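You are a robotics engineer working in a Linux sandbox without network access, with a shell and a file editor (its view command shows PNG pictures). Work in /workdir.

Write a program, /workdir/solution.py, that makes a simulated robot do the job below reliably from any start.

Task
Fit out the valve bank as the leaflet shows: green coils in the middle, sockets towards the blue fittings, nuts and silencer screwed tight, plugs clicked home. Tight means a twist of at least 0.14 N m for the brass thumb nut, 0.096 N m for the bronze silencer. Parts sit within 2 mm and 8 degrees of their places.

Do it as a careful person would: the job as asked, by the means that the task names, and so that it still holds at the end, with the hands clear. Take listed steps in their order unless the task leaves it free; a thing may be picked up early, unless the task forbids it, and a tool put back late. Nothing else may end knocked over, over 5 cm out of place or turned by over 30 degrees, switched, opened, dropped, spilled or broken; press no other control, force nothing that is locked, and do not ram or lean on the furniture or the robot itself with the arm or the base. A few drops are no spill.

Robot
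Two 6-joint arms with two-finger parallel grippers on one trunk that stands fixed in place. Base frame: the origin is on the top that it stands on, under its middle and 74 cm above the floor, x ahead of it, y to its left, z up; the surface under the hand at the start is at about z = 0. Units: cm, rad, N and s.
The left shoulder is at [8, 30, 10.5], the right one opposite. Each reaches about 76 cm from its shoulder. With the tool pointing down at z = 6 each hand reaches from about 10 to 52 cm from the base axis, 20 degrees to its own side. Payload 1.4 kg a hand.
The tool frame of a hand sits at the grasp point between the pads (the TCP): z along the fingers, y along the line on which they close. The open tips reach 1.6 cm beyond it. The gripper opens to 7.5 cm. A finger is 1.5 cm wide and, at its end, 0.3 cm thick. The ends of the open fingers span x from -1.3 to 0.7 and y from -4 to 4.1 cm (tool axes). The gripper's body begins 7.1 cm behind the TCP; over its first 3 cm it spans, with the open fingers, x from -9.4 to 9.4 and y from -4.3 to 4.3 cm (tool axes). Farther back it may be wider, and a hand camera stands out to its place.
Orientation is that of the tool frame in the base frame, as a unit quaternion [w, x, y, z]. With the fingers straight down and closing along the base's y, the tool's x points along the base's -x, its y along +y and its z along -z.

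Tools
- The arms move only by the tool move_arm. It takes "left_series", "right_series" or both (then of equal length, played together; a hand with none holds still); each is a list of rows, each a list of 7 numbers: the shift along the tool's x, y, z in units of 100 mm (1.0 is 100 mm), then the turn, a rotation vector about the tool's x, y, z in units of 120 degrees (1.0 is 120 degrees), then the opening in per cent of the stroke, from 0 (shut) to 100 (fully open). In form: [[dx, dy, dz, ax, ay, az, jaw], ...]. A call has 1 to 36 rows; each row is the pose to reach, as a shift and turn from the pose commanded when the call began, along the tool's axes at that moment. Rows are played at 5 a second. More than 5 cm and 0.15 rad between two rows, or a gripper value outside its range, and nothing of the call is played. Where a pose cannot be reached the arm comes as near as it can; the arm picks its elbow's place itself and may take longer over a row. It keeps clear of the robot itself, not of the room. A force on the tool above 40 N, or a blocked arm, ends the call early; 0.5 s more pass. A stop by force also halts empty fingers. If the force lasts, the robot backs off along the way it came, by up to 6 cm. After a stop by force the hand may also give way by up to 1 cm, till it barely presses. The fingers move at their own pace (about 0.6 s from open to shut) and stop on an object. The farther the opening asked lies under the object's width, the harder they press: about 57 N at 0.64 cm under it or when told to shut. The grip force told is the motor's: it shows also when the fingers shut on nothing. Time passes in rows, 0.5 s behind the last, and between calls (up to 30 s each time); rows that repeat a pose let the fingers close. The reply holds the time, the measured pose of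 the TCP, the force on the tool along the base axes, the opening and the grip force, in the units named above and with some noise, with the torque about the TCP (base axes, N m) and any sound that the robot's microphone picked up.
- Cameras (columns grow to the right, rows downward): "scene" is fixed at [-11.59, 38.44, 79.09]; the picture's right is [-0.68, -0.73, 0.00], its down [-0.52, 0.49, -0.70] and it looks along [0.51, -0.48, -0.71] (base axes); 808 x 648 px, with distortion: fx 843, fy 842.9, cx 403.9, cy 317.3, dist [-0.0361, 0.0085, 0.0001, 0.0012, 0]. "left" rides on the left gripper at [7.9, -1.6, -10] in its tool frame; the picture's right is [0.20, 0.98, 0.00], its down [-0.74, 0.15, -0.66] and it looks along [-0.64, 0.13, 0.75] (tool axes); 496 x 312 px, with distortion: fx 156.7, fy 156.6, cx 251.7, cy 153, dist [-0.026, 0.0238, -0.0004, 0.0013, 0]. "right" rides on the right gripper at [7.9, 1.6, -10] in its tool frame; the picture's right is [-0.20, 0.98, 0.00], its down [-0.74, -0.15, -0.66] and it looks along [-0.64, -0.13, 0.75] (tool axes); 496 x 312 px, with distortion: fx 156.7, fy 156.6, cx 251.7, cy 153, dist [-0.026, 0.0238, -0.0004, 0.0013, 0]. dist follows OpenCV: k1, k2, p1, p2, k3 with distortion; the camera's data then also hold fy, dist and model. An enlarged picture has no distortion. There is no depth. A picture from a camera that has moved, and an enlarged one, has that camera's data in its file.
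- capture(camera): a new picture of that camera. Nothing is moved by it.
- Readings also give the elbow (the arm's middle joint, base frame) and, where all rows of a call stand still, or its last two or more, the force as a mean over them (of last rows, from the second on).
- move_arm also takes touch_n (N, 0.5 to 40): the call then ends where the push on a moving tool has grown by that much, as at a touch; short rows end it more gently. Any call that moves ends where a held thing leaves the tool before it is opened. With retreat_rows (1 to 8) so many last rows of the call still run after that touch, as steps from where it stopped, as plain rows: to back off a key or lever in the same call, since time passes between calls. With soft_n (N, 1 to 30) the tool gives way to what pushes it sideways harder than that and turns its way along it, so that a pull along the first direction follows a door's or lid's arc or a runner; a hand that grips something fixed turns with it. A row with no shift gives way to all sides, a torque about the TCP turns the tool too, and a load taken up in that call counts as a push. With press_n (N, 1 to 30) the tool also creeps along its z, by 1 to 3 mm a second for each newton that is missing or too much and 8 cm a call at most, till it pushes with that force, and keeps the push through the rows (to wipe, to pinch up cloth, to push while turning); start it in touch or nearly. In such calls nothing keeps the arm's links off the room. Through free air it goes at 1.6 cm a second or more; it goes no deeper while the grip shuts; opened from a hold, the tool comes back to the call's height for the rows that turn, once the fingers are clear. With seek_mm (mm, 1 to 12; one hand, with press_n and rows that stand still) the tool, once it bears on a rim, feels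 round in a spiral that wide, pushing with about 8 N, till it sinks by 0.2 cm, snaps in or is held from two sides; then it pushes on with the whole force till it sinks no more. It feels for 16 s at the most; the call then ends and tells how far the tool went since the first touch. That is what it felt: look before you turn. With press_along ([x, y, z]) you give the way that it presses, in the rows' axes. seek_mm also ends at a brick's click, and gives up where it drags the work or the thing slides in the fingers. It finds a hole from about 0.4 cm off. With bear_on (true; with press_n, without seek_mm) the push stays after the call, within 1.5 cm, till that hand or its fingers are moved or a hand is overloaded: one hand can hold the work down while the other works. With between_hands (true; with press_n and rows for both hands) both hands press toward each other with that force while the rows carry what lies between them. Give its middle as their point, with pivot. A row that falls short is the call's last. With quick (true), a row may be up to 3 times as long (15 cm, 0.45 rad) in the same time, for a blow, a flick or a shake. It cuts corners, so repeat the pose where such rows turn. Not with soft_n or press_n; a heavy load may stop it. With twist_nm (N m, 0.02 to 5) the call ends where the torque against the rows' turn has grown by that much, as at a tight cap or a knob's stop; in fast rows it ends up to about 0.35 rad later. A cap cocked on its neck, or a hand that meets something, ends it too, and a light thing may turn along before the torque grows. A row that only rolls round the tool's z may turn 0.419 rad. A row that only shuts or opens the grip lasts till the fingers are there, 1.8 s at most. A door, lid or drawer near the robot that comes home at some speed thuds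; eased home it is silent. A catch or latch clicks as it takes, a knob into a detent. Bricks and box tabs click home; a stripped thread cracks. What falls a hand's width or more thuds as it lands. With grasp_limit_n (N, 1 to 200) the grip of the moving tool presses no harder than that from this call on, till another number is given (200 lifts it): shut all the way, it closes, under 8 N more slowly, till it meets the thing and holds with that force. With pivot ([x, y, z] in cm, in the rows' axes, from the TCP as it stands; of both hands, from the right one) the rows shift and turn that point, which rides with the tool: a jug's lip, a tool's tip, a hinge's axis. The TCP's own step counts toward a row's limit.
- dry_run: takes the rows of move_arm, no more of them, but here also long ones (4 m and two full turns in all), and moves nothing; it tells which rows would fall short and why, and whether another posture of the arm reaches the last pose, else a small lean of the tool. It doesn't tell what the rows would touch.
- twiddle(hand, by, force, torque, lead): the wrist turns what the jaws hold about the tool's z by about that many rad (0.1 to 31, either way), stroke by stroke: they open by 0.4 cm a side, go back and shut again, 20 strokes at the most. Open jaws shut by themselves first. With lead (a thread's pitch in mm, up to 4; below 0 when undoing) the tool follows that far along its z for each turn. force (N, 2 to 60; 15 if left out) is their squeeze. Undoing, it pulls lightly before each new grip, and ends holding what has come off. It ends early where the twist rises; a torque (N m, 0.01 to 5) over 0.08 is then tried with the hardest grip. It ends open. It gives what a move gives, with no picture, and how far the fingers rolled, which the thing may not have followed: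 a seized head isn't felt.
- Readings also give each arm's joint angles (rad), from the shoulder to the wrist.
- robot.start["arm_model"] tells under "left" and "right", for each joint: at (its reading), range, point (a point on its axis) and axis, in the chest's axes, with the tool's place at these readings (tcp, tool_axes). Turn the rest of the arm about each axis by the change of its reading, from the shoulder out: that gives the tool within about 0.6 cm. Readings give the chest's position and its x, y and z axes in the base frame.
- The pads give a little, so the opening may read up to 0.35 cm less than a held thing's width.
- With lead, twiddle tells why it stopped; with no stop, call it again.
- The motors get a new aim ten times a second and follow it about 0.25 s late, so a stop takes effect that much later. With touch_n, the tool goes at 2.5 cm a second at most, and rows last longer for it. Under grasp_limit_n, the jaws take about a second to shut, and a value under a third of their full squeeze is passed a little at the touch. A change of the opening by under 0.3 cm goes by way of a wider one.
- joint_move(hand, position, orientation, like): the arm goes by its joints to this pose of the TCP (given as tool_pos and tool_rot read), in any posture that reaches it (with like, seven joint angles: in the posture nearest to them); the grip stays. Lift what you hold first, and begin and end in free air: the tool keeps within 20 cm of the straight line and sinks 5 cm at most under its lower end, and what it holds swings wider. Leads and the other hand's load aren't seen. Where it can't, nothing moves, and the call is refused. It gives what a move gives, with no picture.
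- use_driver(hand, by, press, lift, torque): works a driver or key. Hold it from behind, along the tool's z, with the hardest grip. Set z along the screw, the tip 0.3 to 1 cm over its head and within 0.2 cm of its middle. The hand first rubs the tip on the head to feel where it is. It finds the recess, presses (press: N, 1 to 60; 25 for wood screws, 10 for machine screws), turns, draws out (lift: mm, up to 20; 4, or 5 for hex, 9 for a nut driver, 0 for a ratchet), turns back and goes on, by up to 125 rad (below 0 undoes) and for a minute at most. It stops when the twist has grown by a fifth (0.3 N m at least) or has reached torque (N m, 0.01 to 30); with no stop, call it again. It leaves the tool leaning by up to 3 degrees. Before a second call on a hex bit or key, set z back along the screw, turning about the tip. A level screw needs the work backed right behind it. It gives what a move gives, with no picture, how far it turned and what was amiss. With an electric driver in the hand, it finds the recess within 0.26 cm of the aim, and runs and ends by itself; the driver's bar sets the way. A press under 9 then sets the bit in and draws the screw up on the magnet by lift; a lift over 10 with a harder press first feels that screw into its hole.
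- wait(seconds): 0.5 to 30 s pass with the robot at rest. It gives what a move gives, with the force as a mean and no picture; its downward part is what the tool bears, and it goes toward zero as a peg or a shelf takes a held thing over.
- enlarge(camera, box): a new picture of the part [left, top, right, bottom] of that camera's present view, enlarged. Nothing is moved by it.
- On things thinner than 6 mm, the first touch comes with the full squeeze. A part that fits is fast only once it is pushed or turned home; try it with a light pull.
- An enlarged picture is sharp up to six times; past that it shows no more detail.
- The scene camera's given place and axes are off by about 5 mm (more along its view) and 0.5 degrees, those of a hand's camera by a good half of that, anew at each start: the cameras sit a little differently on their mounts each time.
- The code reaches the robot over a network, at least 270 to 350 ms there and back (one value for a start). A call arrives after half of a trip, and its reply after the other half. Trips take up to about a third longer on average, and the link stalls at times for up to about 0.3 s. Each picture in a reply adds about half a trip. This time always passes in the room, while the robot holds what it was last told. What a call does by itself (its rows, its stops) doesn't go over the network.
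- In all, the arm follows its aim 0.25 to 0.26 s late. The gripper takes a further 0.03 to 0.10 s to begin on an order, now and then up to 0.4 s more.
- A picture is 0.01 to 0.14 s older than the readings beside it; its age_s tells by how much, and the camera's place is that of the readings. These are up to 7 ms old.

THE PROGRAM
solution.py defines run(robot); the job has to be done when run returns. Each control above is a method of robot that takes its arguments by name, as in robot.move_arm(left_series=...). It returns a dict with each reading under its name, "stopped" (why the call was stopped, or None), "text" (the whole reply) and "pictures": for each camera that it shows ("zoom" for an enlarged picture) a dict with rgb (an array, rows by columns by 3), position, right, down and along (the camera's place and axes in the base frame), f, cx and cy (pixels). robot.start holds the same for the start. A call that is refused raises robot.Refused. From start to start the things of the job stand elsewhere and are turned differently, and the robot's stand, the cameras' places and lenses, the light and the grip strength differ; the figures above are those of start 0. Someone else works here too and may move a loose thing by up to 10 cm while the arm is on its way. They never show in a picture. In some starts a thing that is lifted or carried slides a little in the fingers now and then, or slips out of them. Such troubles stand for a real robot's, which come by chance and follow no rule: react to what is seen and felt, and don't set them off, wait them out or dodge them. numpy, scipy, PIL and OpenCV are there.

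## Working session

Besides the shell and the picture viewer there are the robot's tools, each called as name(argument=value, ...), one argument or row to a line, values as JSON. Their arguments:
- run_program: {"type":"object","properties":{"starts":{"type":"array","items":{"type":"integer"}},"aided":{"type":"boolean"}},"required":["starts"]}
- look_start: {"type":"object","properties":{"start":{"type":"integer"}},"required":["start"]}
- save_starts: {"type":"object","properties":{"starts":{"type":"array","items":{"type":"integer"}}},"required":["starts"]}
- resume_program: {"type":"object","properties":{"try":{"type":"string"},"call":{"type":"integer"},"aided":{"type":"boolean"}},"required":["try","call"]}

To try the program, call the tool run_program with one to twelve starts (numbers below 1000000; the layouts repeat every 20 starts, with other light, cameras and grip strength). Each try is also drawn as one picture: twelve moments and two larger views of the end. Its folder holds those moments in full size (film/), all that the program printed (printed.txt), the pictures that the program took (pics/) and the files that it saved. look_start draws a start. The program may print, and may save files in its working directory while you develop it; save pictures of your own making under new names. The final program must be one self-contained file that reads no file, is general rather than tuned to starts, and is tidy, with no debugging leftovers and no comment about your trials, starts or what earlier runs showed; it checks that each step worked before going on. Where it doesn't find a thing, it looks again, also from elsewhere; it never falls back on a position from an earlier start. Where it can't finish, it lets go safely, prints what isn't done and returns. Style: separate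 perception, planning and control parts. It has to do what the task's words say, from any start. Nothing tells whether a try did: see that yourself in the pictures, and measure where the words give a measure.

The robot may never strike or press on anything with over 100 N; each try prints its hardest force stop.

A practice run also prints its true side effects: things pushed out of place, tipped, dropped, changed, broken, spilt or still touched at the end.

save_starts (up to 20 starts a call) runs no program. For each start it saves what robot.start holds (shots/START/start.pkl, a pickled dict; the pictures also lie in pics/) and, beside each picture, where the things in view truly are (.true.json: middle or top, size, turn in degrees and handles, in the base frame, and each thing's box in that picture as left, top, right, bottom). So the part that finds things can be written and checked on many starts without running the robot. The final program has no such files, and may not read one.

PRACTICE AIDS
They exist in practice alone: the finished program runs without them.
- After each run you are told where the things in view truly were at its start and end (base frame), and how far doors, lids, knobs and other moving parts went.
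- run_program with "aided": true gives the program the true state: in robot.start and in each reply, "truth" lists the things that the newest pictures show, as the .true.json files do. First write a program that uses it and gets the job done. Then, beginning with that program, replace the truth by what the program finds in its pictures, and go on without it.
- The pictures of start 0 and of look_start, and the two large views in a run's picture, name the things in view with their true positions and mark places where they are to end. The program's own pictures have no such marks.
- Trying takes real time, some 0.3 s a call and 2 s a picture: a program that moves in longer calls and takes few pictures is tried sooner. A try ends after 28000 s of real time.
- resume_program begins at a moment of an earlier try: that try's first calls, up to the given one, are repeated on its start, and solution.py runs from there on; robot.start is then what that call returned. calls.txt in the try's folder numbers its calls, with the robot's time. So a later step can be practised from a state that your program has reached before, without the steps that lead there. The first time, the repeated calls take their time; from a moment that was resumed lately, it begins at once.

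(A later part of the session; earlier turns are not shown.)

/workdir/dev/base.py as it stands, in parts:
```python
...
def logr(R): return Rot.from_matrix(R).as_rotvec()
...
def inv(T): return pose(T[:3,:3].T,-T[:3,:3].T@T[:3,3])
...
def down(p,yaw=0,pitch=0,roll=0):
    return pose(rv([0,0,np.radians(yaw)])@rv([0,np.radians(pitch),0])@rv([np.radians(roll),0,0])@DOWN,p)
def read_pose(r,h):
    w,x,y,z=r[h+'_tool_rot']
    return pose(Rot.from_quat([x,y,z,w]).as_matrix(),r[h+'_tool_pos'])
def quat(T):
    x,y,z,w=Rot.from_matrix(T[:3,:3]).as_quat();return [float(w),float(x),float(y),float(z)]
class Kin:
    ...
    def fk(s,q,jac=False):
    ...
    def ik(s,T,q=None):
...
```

View /workdir/v/a.png

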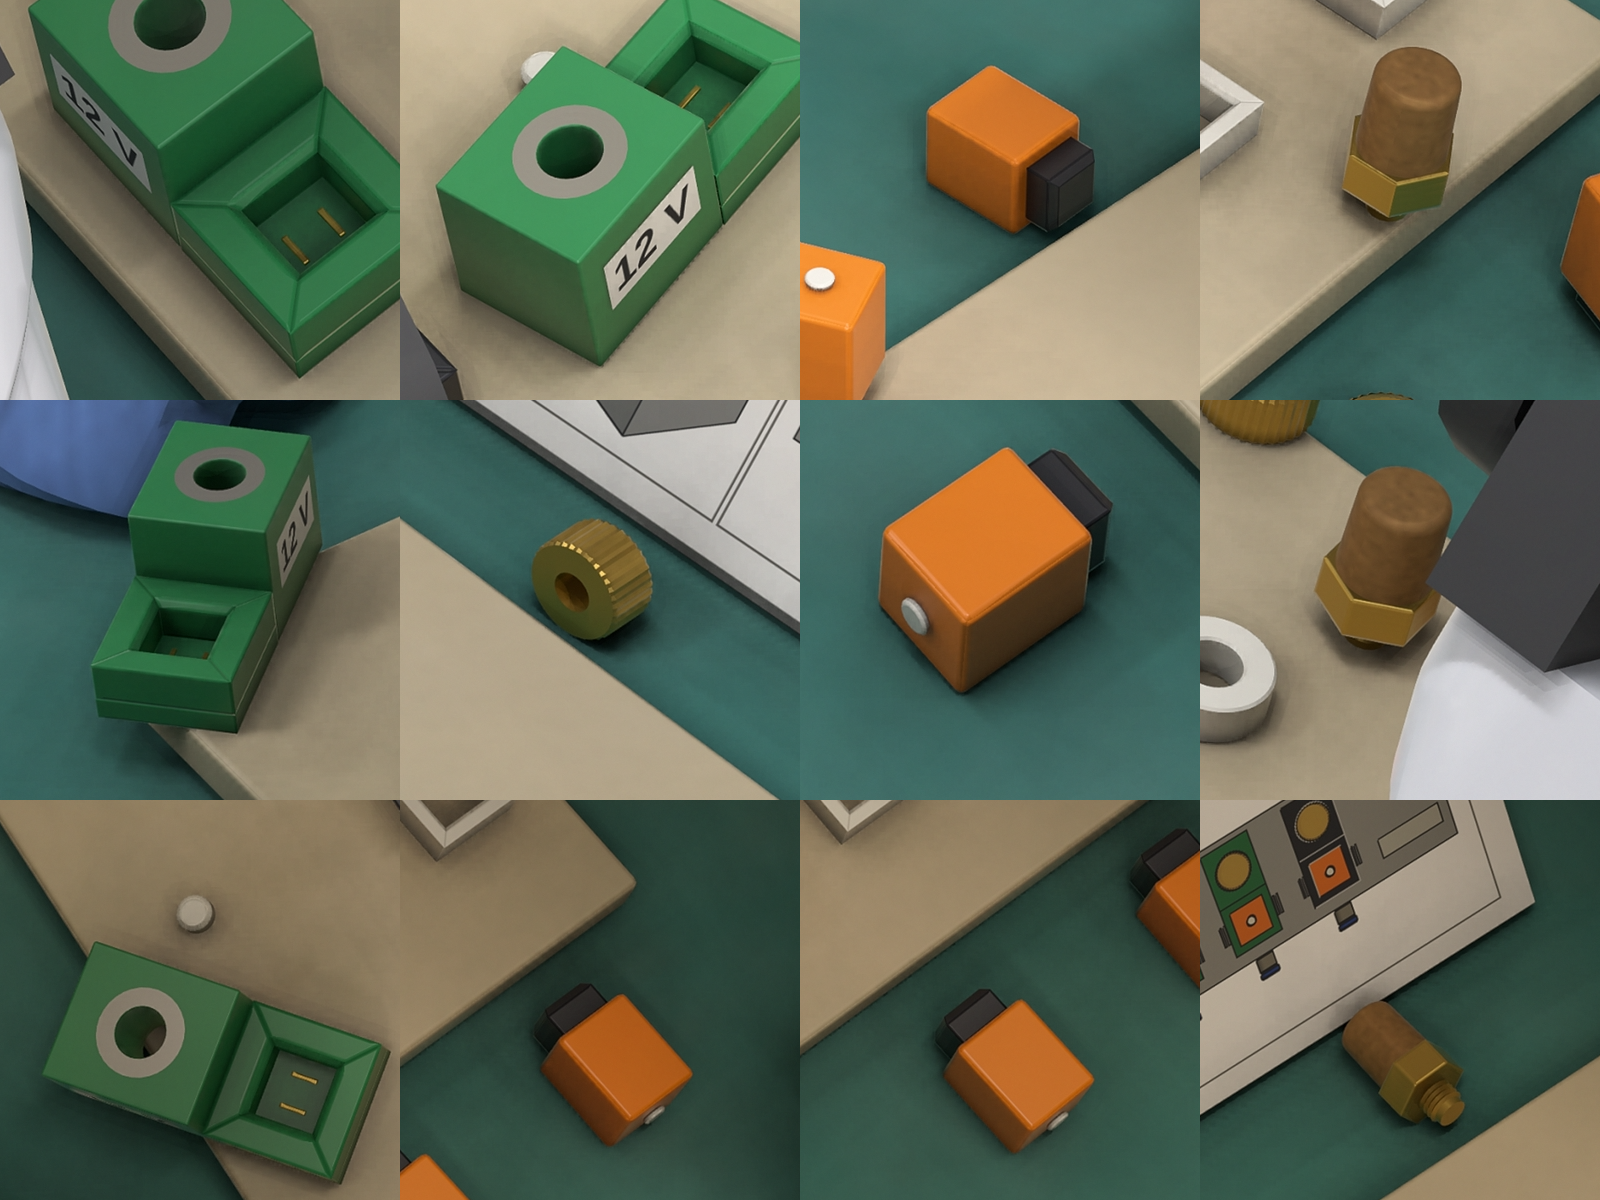

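View /workdir/v/b.png

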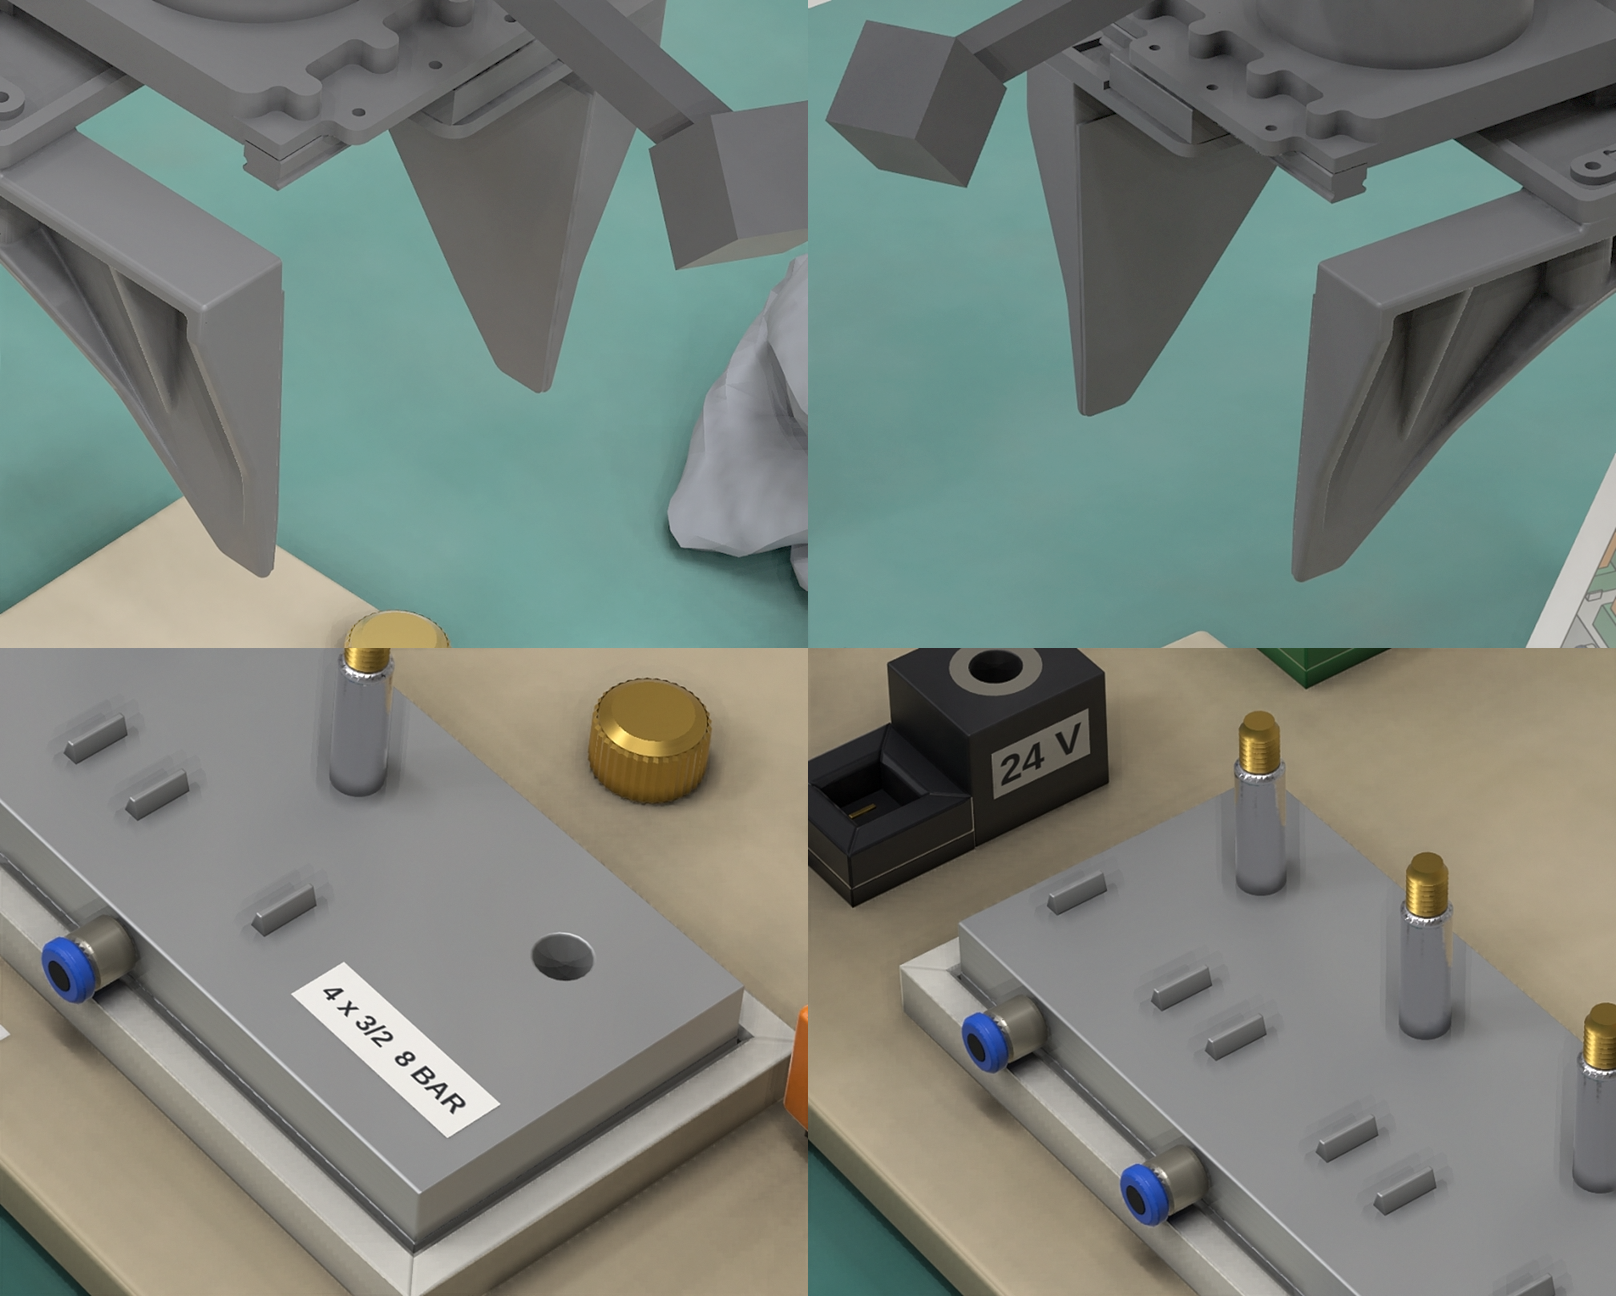

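```bash
cd /workdir/dev; cat > meas.py <<'E'
import pickle,json,cv2,numpy as np
np.set_printoptions(precision=2,suppress=True,linewidth=160)
L={s:pickle.load(open(f'../runs/006_start{s}/log.pkl','rb'))[1] for s in(0,15,17)}
def ray(p,u,v): return np.array(p['along'])+np.array(p['right'])*(u-p['cx'])/p['f']+np.array(p['down'])*(v-p['cy'])/p['f']
def bp(p,u,v,z):
    d=ray(p,u,v);o=np.array(p['position']);return o+d*(z-o[2])/d[2]
def onv(p,u,v,X):
    d=ray(p,u,v);o=np.array(p['position']);t=((X[:2]-o[:2])@d[:2])/(d[:2]@d[:2]);return o+t*d
if __name__=='__main__':
  a=json.load(open('../runs/004_start2/pics/007_zoom.json'));b=json.load(open('../runs/004_start2/pics/008_zoom.json'))
  Z=3.7
  P=[bp(a,247,130,Z),bp(a,206,447,Z),bp(b,1414-808,213,Z),bp(b,1392-808,532,Z)];c=np.mean(P,0);print('c',c,'corners',P-c)
  print('stem base',[bp(a,349,226,Z)-c,bp(a,577,249,Z)-c,bp(b,838-808,242,Z)-c,bp(b,1067-808,265,Z)-c]);print('port',bp(b,1304-808,289,Z)-c,bp(b,1328-808,291,Z)-c)
  print('ribs',[bp(a,*x,Z+.3)-c for x in[(258,325),(252,377),(410,341),(487,349),(641,364),(717,372)]])
  print('label',[bp(b,u-808,v,Z)-c for u,v in[(1195,412),(1373,431),(1370,482),(1192,464)]])
  print('frame',[bp(a,219,108,2.5)-c,bp(a,168,494,2.5)-c,bp(b,1447-808,198,2.5)-c,bp(b,1419-808,590,2.5)-c])
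  print('fit',[bp(a,315,515,3.0)-c,bp(a,545,539,3.0)-c])
  d=json.load(open('../runs/004_start2/pics/009_zoom.json'));e=json.load(open('../runs/004_start2/pics/010_zoom.json'))
  print('frames',[bp(d,u,v-648,2.3)-c for u,v in[(289,959),(442,975),(280,1121),(434,1136),(259,929),(322,933)]],'ring',bp(d,326,758-648,2.3)-c,bp(d,353,760-648,2.3)-c)
  print('pegs',[bp(e,u-808,v-648,2.0)-c for u,v in[(1204,818),(1327,831),(1170,1028),(1506,858)]],bp(d,49,735-648,2.0)-c)
  print('board',bp(e,1177-808,714-648,1.5)-c,bp(e,1099-808,1183-648,1.5)-c,bp(d,488,1260-648,1.5)-c)
  p=L[15][7][2];X=bp(p,1262-808,878-648,Z);print('stem',[onv(p,1260-808,v-648,X)[2] for v in(722,768)], bp(p,1236-808,878-648,Z)-X)
  p=L[15][5][2];X=bp(p,420,545,Z);print('edge',onv(p,415,1243-648,X),onv(p,412,1252-648,X),X)
  p=L[15][7][2];X=bp(p,960-808,925-648,Z);print('corner',X)
  for z in(2.6,2.8,3.0): print(bp(p,981-808,1043-648,z)-X)
  print('frame corner',[bp(p,900-808,967-648,z)-X for z in(2.3,2.5,2.7)],bp(p,903-808,1012-648,1.5)-X)
E
python3 meas.py
```

```text
c [26.78 -2.05  3.7 ] corners [[  3.86  13.17   0.  ]
 [ -3.74  13.16   0.  ]
 [  3.72 -13.17   0.  ]
 [ -3.84 -13.16   0.  ]]
stem base [array([ 1.79, 10.54,  0.  ]), array([1.77, 5.26, 0.  ]), array([ 1.7 , -0.06,  0.  ]), array([ 1.68, -5.33,  0.  ])]
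port [  1.66 -10.78   0.  ] [  1.66 -11.33   0.  ]
ribs [array([-0.85, 12.3 ,  0.3 ]), array([-2.08, 12.29,  0.3 ]), array([-0.87,  8.8 ,  0.3 ]), array([-0.89,  7.04,  0.3 ]), array([-0.89,  3.51,  0.3 ]), array([-0.9 ,  1.76,  0.3 ])]
label [array([-1.49, -8.52,  0.  ]), array([ -1.53, -12.57,   0.  ]), array([ -2.73, -12.59,   0.  ]), array([-2.71, -8.54,  0.  ])]
frame [array([ 4.71, 14.05, -1.2 ]), array([-4.65, 14.05, -1.2 ]), array([  4.54, -14.07,  -1.2 ]), array([ -4.84, -14.01,  -1.2 ])]
fit [array([-4.91, 10.58, -0.7 ]), array([-4.95,  5.3 , -0.7 ])]
frames [array([  3.38, -19.26,  -1.4 ]), array([  3.33, -25.31,  -1.4 ]), array([ -3.23, -19.24,  -1.4 ]), array([ -3.22, -25.24,  -1.4 ]), array([  4.5 , -18.01,  -1.4 ]), array([  4.58, -20.5 ,  -1.4 ])] ring [ 11.96 -20.31  -1.4 ] [ 11.98 -21.4   -1.4 ]
pegs [array([12.69, 25.23, -1.7 ]), array([12.62, 18.64, -1.7 ]), array([ 1.  , 25.28, -1.7 ]), array([12.05,  9.03, -1.7 ])] [11.94 -9.14 -1.7 ]
board [18.7  27.69 -2.2 ] [-7.4  27.77 -2.2 ] [ -7.75 -27.71  -2.2 ]
stem [np.float64(7.6757187656026105), np.float64(6.524639757884486)] [-0.41  0.31  0.  ]
edge [22.35 -4.74  2.4 ] [22.32 -4.71  2.16] [22.36 -4.74  3.7 ]
corner [22.34 21.41  3.7 ]
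[-0.96 -2.05 -1.1 ]
[-1.08 -2.23 -0.9 ]
[-1.19 -2.42 -0.7 ]
frame corner [array([-0.81,  1.04, -1.4 ]), array([-0.93,  0.85, -1.2 ]), array([-1.04,  0.66, -1.  ])] [-1.05  0.67 -2.2 ]
```

```bash
cd /workdir/dev; cat > ex3.py <<'E'
LOG=[]
def rows_to(C,Ts,jaw):
    out=[]
    for T in Ts:
        D=inv(C)@T;out.append([float(x) for x in np.r_[D[:3,3]/10,logr(D[:3,:3])/np.radians(120),jaw]])
    return out
def run(robot):
    def call(name,tag=None,**k):
        r=getattr(robot,name)(**k);LOG.append((name,k,r,tag));return r
    LOG.append(('start',{},robot.start,None))
    rng=np.random.default_rng(int(robot.start['left_tool_pos'][2]*100))
    K={h:Kin(robot.start,h) for h in('left','right')};C={}
    def jm(h,T):
        C[h]=T
        return call('joint_move',T,hand=h,position=[float(x) for x in T[:3,3]],orientation=quat(T))
    for h,s in(('left',1),('right',-1)):
        n=0
        while n<22:
            yaw=rng.uniform(-60,60) if n>3 else 0
            T=down([rng.uniform(22,40),2.5+s*rng.uniform(-6,16),rng.uniform(12,15)],yaw,rng.uniform(-12,3)*(n>3),rng.uniform(-15,15)*(n>3))
            if n==0: T=down([33,2.5+s*5,12.5])
            if K[h].ik(T)[1]>0.05: continue
            try: jm(h,T)
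            except robot.Refused as e: continue
            if n in(2,4,6,8): 
                call('move_arm',**{h+'_series':[[0,0,0,0,0,0,{2:0,4:30,6:60,8:100}[n]]]})
            call('enlarge',h,camera=h,box=[0,0,496,312])
            call('enlarge',h,camera=h,box=[140,30,360,168])
            n+=1
        jm(h,down([30,s*22,12.5]))
    # friction
    q={h:K[h].ik(C[h])[0] for h in K};q0={h:q[h].copy() for h in K}
    for i in range(70):
        ser={};tag={}
        for h in K:
            amp=[0.004,0.01,0.025][i%3]
            qn=q0[h]+np.clip(q[h]-q0[h]+rng.normal(size=6)*amp,-.04,.04)
            seq=[qn]
            if i>=40:
                qn=q0[h]+rng.uniform(-.03,.03,6)
                a={0:[1,-.7,.45,-.25],1:[1,1,-.75,-.75,.5,.5,-.25,-.25],2:[1,-.9,.8,-.7,.6,-.5,.4,-.3,.2,-.1]}[i%3]
                seq=[qn+x*np.array([.015,.015,-.015,.025,.025,.025]) for x in a]+[qn]
            Ts=[K[h].fk(x) for x in seq]
            ser[h+'_series']=rows_to(C[h],Ts,100);C[h]=Ts[-1];q[h]=qn;tag[h]=qn
        call('move_arm',tag,**ser)
    pickle.dump(LOG,open('log.pkl','wb'))
E
cat base.py ex3.py > ../solution.py
```

```text
(no output)
```

run_program(
  starts=[8,9,14],
)

```text
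start 8: the program ran to its end; ended at 234 s after 212 calls; force stops 0; side effects: none; picture: runs/007_start8/film.png
truly, at the start (base frame, cm): black valve coil middle [29.9, 21.0, 3.0], turned -90.0 degrees; green valve coil middle [29.9, 27.5, 3.0], turned -90.0 degrees; green valve coil middle [41.4, 21.0, 3.0], turned -90.0 degrees; black valve coil middle [41.4, 27.5, 3.0], turned -90.0 degrees; brass thumb nut middle [51.2, -21.2, 0.7], turned -174.0 degrees; brass thumb nut middle [38.7, -5.2, 2.2], turned -79.0 degrees; brass thumb nut middle [38.2, 9.8, 2.2], turned -1.0 degrees; brass thumb nut middle [46.9, -16.3, 2.2], turned -101.0 degrees; orange indicator plug middle [40.3, -24.4, 3.2], turned -136.0 degrees; orange indicator plug middle [38.1, -19.8, 3.2], turned -105.0 degrees; orange indicator plug middle [23.3, -16.9, 3.2], turned 7.0 degrees; orange indicator plug middle [48.3, -6.3, 3.2], turned -158.0 degrees; bronze silencer middle [45.4, -24.0, 3.3], turned -87.0 degrees; grey work shirt middle [33.8, -42.1, 4.6], its own corners (two of the hem, then the upper outer ends) [[43.3, -46.3, 0.2], [40.4, -44.5, 0.2], [43.5, -38.2, 3.1], [43.3, -39.4, 0.4]], the middle of its top edge [28.0, -39.9, 8.0], 12% lying open; blue work shirt middle [32.6, 48.8, 4.4], its own corners (two of the hem, then the upper outer ends) [[23.3, 48.0, 0.3], [33.6, 50.5, 0.2], [24.5, 36.4, 1.2], [25.8, 54.7, 0.1]], the middle of its top edge [43.4, 45.6, 0.5], 12% lying open; valve board middle [35.9, 2.5, 1.4], turned -90.0 degrees
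truly, at the end (base frame, cm): black valve coil middle [29.9, 21.0, 3.0], turned -90.0 degrees; green valve coil middle [29.9, 27.5, 3.0], turned -90.0 degrees; green valve coil middle [41.4, 21.0, 3.0], turned -90.0 degrees; black valve coil middle [41.4, 27.5, 3.0], turned -90.0 degrees; brass thumb nut middle [51.2, -21.2, 0.7], turned -174.0 degrees; brass thumb nut middle [38.7, -5.2, 2.2], turned -79.0 degrees; brass thumb nut middle [38.2, 9.8, 2.2], turned -1.0 degrees; brass thumb nut middle [46.9, -16.3, 2.2], turned -101.0 degrees; orange indicator plug middle [40.3, -24.4, 3.2], turned -136.0 degrees; orange indicator plug middle [38.1, -19.8, 3.2], turned -105.0 degrees; orange indicator plug middle [23.3, -16.9, 3.2], turned 7.0 degrees; orange indicator plug middle [48.3, -6.3, 3.2], turned -158.0 degrees; bronze silencer middle [45.4, -24.0, 3.3], turned -87.0 degrees; valve manifold middle [29.7, 2.5, 4.8], turned -90.0 degrees; grey work shirt middle [33.8, -42.1, 4.6], its own corners (two of the hem, then the upper outer ends) [[43.3, -46.3, 0.2], [40.4, -44.5, 0.2], [43.5, -38.2, 3.1], [43.3, -39.4, 0.4]], the middle of its top edge [28.0, -39.9, 8.0], 12% lying open; valve board middle [35.9, 2.5, 1.4], turned -90.0 degrees

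start 9: the program ran to its end; ended at 232 s after 212 calls; force stops 0; side effects: none; picture: runs/007_start9/film.png
truly, at the start (base frame, cm): black valve coil middle [23.0, 19.5, 3.0], turned -109.0 degrees; green valve coil middle [24.9, 27.5, 3.0], turned -90.0 degrees; green valve coil middle [36.4, 21.0, 3.0], turned -90.0 degrees; black valve coil middle [44.1, 24.9, 3.0], turned 24.0 degrees; brass thumb nut middle [44.5, 31.7, 0.7], turned -81.0 degrees; brass thumb nut middle [37.0, -12.1, 2.2], turned 123.0 degrees; brass thumb nut middle [36.3, 6.5, 2.2], turned 71.0 degrees; brass thumb nut middle [38.6, 0.6, 2.2], turned 93.0 degrees; orange indicator plug middle [32.9, -7.6, 3.2], turned -19.0 degrees; orange indicator plug middle [13.2, -22.5, 1.7], turned -142.0 degrees; orange indicator plug middle [18.6, -15.9, 3.2], turned -89.0 degrees; orange indicator plug middle [32.0, 9.8, 3.2], turned -71.0 degrees; bronze silencer middle [39.9, -20.2, 3.3], turned -136.0 degrees; grey work shirt middle [28.8, -42.1, 4.6], its own corners (two of the hem, then the upper outer ends) [[38.3, -46.3, 0.2], [35.4, -44.5, 0.2], [38.5, -38.2, 3.1], [38.3, -39.4, 0.4]], the middle of its top edge [23.0, -39.9, 8.0], 12% lying open; blue work shirt middle [27.6, 48.8, 4.4], its own corners (two of the hem, then the upper outer ends) [[18.3, 48.0, 0.3], [28.6, 50.5, 0.2], [19.5, 36.4, 1.2], [20.8, 54.7, 0.1]], the middle of its top edge [38.4, 45.6, 0.5], 12% lying open; valve board middle [30.9, 2.5, 1.4], turned -90.0 degrees
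truly, at the end (base frame, cm): black valve coil middle [23.0, 19.5, 3.0], turned -109.0 degrees; green valve coil middle [24.9, 27.5, 3.0], turned -90.0 degrees; green valve coil middle [36.4, 21.0, 3.0], turned -90.0 degrees; black valve coil middle [44.1, 24.9, 3.0], turned 24.0 degrees; brass thumb nut middle [44.5, 31.7, 0.7], turned -81.0 degrees; brass thumb nut middle [37.0, -12.1, 2.2], turned 123.0 degrees; brass thumb nut middle [36.3, 6.5, 2.2], turned 71.0 degrees; brass thumb nut middle [38.6, 0.6, 2.2], turned 93.0 degrees; orange indicator plug middle [32.9, -7.6, 3.2], turned -19.0 degrees; orange indicator plug middle [13.2, -22.5, 1.7], turned -142.0 degrees; orange indicator plug middle [18.6, -15.9, 3.2], turned -89.0 degrees; orange indicator plug middle [32.0, 9.8, 3.2], turned -71.0 degrees; bronze silencer middle [39.9, -20.2, 3.3], turned -136.0 degrees; valve manifold middle [24.7, 2.5, 4.8], turned -90.0 degrees; grey work shirt middle [28.8, -42.1, 4.6], its own corners (two of the hem, then the upper outer ends) [[38.3, -46.3, 0.2], [35.4, -44.5, 0.2], [38.5, -38.2, 3.1], [38.3, -39.4, 0.4]], the middle of its top edge [23.0, -39.9, 8.0], 12% lying open; valve board middle [30.9, 2.5, 1.4], turned -90.0 degrees

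start 14: the program ran to its end; ended at 248 s after 212 calls; force stops 0; side effects: none; picture: runs/007_start14/film.png
truly, at the start (base frame, cm): black valve coil middle [29.9, 21.0, 3.0], turned -90.0 degrees; green valve coil middle [29.9, 27.5, 3.0], turned -90.0 degrees; green valve coil middle [41.4, 21.0, 3.0], turned -90.0 degrees; black valve coil middle [40.1, 27.0, 3.0], turned -125.0 degrees; brass thumb nut middle [48.6, 1.9, 2.2], turned -28.0 degrees; brass thumb nut middle [40.8, -14.3, 2.2], turned 105.0 degrees; brass thumb nut middle [42.5, -23.5, 2.2], turned -7.0 degrees; brass thumb nut middle [46.3, -16.9, 2.2], turned -154.0 degrees; orange indicator plug middle [44.3, -3.9, 3.2], turned 36.0 degrees; orange indicator plug middle [48.3, -8.9, 3.2], turned 92.0 degrees; orange indicator plug middle [36.0, -18.7, 3.2], turned 77.0 degrees; orange indicator plug middle [36.7, -14.4, 3.2], turned 18.0 degrees; bronze silencer middle [38.1, 8.1, 3.3], turned -123.0 degrees; grey work shirt middle [33.8, -42.1, 4.6], its own corners (two of the hem, then the upper outer ends) [[43.3, -46.3, 0.2], [40.4, -44.5, 0.2], [43.5, -38.2, 3.1], [43.3, -39.4, 0.4]], the middle of its top edge [28.0, -39.9, 8.0], 12% lying open; blue work shirt middle [32.6, 48.8, 4.4], its own corners (two of the hem, then the upper outer ends) [[23.3, 48.0, 0.3], [33.6, 50.5, 0.2], [24.5, 36.4, 1.2], [25.8, 54.7, 0.1]], the middle of its top edge [43.4, 45.6, 0.5], 12% lying open; valve board middle [35.9, 2.5, 1.4], turned -90.0 degrees
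truly, at the end (base frame, cm): black valve coil middle [29.9, 21.0, 3.0], turned -90.0 degrees; green valve coil middle [29.9, 27.5, 3.0], turned -90.0 degrees; green valve coil middle [41.4, 21.0, 3.0], turned -90.0 degrees; black valve coil middle [40.1, 27.0, 3.0], turned -125.0 degrees; brass thumb nut middle [48.6, 1.9, 2.2], turned -28.0 degrees; brass thumb nut middle [40.8, -14.3, 2.2], turned 105.0 degrees; brass thumb nut middle [42.5, -23.5, 2.2], turned -7.0 degrees; brass thumb nut middle [46.3, -16.9, 2.2], turned -154.0 degrees; orange indicator plug middle [44.3, -3.9, 3.2], turned 36.0 degrees; orange indicator plug middle [48.3, -8.9, 3.2], turned 92.0 degrees; orange indicator plug middle [36.0, -18.7, 3.2], turned 77.0 degrees; orange indicator plug middle [36.7, -14.4, 3.2], turned 18.0 degrees; bronze silencer middle [38.1, 8.1, 3.3], turned -123.0 degrees; grey work shirt middle [33.8, -42.1, 4.6], its own corners (two of the hem, then the upper outer ends) [[43.3, -46.3, 0.2], [40.4, -44.5, 0.2], [43.5, -38.2, 3.1], [43.3, -39.4, 0.4]], the middle of its top edge [28.0, -39.9, 8.0], 12% lying open; valve manifold middle [29.7, 2.5, 4.8], turned -90.0 degrees; valve board middle [35.9, 2.5, 1.4], turned -90.0 degrees
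```

```bash
cd /workdir/dev; ls -l --time-style=full-iso ../runs/007*/log.pkl | cut -c30-; cat > an3.py <<'E'
from base import *
np.set_printoptions(precision=1,suppress=True,linewidth=160)
for s in(8,9,14):
  L=pickle.load(open(f'../runs/007_start{s}/log.pkl','rb'));st=L[0][2]
  for h in('left','right'):
    K=Kin(st,h)
    ev=[(np.array(r[h+'_joint angles'])[K.J],tag[h],read_pose(r,h)) for n,k,r,tag in L if n=='move_arm' and tag]
    qm=np.array([e[0] for e in ev]);qc=np.array([e[1] for e in ev]);e=(qm-qc)*1000
    dp=np.array([x[2][:3,3]-K.fk(x[1])[:3,3] for x in ev])*10
    fk=np.array([x[2][:3,3]-K.fk(x[0])[:3,3] for x in ev])*10
    print(s,h,'plain mean',e[:40].mean(0),'sd',e[:40].std(0),'max',np.abs(e[:40]-e[:40].mean(0)).max(0),'mm sd',dp[:40].std(0),'fk',fk.mean(0),fk.std(0))
    for m in range(3):
        i=[j for j in range(40,70) if j%3==m];print('    dither',m,'mean',e[i].mean(0),'sd',e[i].std(0),'mm',dp[i].mean(0),dp[i].std(0))
    if s==8 and h=='left':
        for j in(0,1,2,3): print('dcmd',np.round((np.diff(qc[:,j])*1000)[:24]).astype(int));print('err ',np.round(e[1:25,j]).astype(int))
E
python3 an3.py
```

```text
7403 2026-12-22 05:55:52.157178695 +0000 ../runs/007_start14/log.pkl
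7371 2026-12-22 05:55:38.421178819 +0000 ../runs/007_start8/log.pkl
7595 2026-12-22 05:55:43.621178772 +0000 ../runs/007_start9/log.pkl
8 left plain mean [-0.1 -0.6  2.5 -3.2  0.2 -0.7] sd [2.4 3.7 3.5 3.6 3.5 3.2] max [7.3 8.4 7.5 7.5 9.5 9.1] mm sd [0.9 0.9 1.1] fk [-0.1  0.   0. ] [0.2 0.2 0.2]
    dither 0 mean [ 1.5  0.1  1.9 -0.7  0.6 -0.9] sd [1.4 1.2 2.8 2.6 1.8 2.5] mm [-0.5 -0.2 -0.4] [0.4 0.4 0.5]
    dither 1 mean [ 2.5  1.3  1.  -1.2 -0.7 -1.2] sd [1.9 1.1 3.  3.3 1.7 1.7] mm [-0.3 -0.7 -0.6] [0.4 0.4 0.5]
    dither 2 mean [ 2.  -0.4  2.4 -1.5  0.7  0.4] sd [1.4 1.7 2.2 1.5 0.9 1.3] mm [-0.4 -0.3 -0.5] [0.5 0.4 0.4]
dcmd [ 15 -18   0  -6 -24   3  -3   0   0   8  -3   6  -3  -8   4   2  10   0  -2 -14   0   3   8   5]
err  [-2  2  0  4  1  1  1 -3 -3 -4 -4 -1 -2  2 -2 -1 -7 -2 -2  2  2  1  1 -1]
dcmd [ -5  28   0   5  -2   2  -9  17   5   1   3  -1  -4   5   0   0   0  -1 -18  20   0   0  -3   1]
err  [ 5 -4 -3 -3 -2 -2  5 -2 -2 -3 -4 -3  1 -4  0  0  0  1  4 -6 -6 -4  1  0]
dcmd [  1  13   2   1  17   3  -6 -16   1  -4  33   0  -7 -34  -8  16  10   5  12 -36   2   8  -3  -4]
err  [ 5  0 -2 -1  3  4  8  3  0  4 -4  1  6  9  2 -2 -2 -5 -1  9  4  0  2  3]
dcmd [ 13   5  -2  15   6  -2   6  -7  -1   7   0   0   0   0  -1 -12 -21   1 -14  23  -3   5  22  -5]
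err  [-10  -3  -3  -5  -9  -8  -7  -2   1  -7  -2  -4  -2  -6  -3   2   2   2   1  -4  -3  -6  -7  -2]
8 right plain mean [-0.5 -0.7  3.1 -1.8 -0.4 -0.6] sd [3.7 4.6 4.4 3.2 4.  3.4] max [ 6.9 11.2  8.4  6.6  8.1  8.1] mm sd [0.9 1.  1.2] fk [-0.1  0.   0. ] [0.2 0.2 0.2]
    dither 0 mean [-0.6 -0.6  1.9 -0.5 -0.1 -1.4] sd [1.3 1.6 2.5 1.1 1.9 2.1] mm [-0.3 -0.2 -0.4] [0.7 0.3 0.2]
    dither 1 mean [-0.2  0.7  1.6 -0.6  0.  -1.7] sd [2.3 3.1 2.5 1.7 2.5 2.9] mm [-0.1 -0.2 -0.5] [0.5 0.5 0.4]
    dither 2 mean [-1.3 -0.   0.7  0.1 -0.3 -2. ] sd [1.3 2.  2.1 1.8 1.6 2.7] mm [-0.2 -0.4 -0.2] [0.5 0.3 0.4]
9 left plain mean [ 0.7  2.7 -0.5  0.6 -0.   0.1] sd [2.1 4.1 3.2 3.5 3.7 3.1] max [5.4 8.5 8.4 7.8 7.3 7.5] mm sd [0.8 0.7 1. ] fk [-0.1  0.3  0. ] [0.2 0.2 0.2]
    dither 0 mean [ 0.4  0.4  1.1 -0.7  0.  -0.7] sd [0.8 1.8 1.5 1.6 1.8 1.7] mm [-0.2  0.2 -0.3] [0.5 0.2 0.4]
    dither 1 mean [ 1.1  1.2 -0.1  0.1 -1.  -2. ] sd [1.6 2.5 1.7 2.4 1.9 2.2] mm [-0.1 -0.  -0.2] [0.3 0.4 0.5]
    dither 2 mean [ 1.4  1.9 -0.4  0.5  0.1 -0.1] sd [0.9 1.8 1.4 1.3 1.2 2.1] mm [-0.2  0.1 -0.3] [0.3 0.4 0.2]
9 right plain mean [-1.2  2.1 -0.3  0.3 -0.7 -1.6] sd [2.5 4.  2.9 3.8 3.4 3. ] max [ 6.9 10.   8.9  8.7  6.6  6.8] mm sd [1.1 1.  1. ] fk [-0.   0.4  0.1] [0.3 0.2 0.2]
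    dither 0 mean [-0.6  2.5 -0.4  0.2  0.5 -1.1] sd [1.2 1.7 1.8 1.5 1.3 1.8] mm [ 0.2  0.1 -0.2] [0.4 0.5 0.3]
    dither 1 mean [-1.8  1.7 -0.2 -0.1 -1.1 -3.2] sd [1.3 1.9 2.2 2.3 2.5 2.4] mm [ 0.3  0.1 -0.4] [0.4 0.4 0.3]
    dither 2 mean [-0.7  1.6  0.  -1.7  0.5 -2.2] sd [1.  1.  0.8 1.3 1.8 1.5] mm [ 0.5  0.1 -0.4] [0.4 0.3 0.3]
14 left plain mean [ 0.8  0.9 -1.2  1.4  0.3  1.2] sd [2.3 4.9 3.8 5.6 3.7 3.7] max [ 4.3 11.   8.2 14.8  7.8  8.9] mm sd [1.5 0.8 1.1] fk [-0.1  0.1 -0. ] [0.2 0.2 0.2]
    dither 0 mean [ 0.1  1.2  0.1  0.2 -0.2 -1.2] sd [1.2 3.2 2.2 1.7 1.9 2.7] mm [-0.2  0.2 -0.4] [0.5 0.3 0.5]
    dither 1 mean [ 0.1  2.7 -0.5  0.5 -0.  -1.7] sd [1.7 2.3 1.6 2.1 2.  1.9] mm [-0.   0.2 -0.5] [0.6 0.4 0.6]
    dither 2 mean [-0.2  2.4 -0.4 -0.5  0.4 -0.7] sd [2.  1.9 2.1 1.3 2.1 1.6] mm [ 0.   0.2 -0.5] [0.4 0.4 0.3]
14 right plain mean [-0.9  2.   0.1  0.1  1.1 -1.3] sd [3.3 3.9 3.9 5.2 4.  4.2] max [ 8.5  9.8  8.8  9.7 10.5  9.9] mm sd [1.2 0.8 1.2] fk [-0.1  0.2 -0.1] [0.2 0.2 0.2]
    dither 0 mean [-1.2  0.1  2.1 -1.5  0.2 -3.3] sd [2.1 1.5 1.7 1.8 1.2 1.3] mm [-0.  -0.1 -0.5] [0.6 0.6 0.2]
    dither 1 mean [-1.3  1.   0.2 -0.7 -0.5 -2.6] sd [3.  2.6 3.5 2.5 2.4 2.1] mm [ 0.2 -0.1 -0.3] [0.3 0.6 0.4]
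    dither 2 mean [-0.9  1.4 -0.2  0.   0.4 -1. ] sd [1.2 1.9 2.3 2.4 1.7 1.9] mm [ 0.1 -0.1 -0.3] [0.4 0.4 0.5]
```

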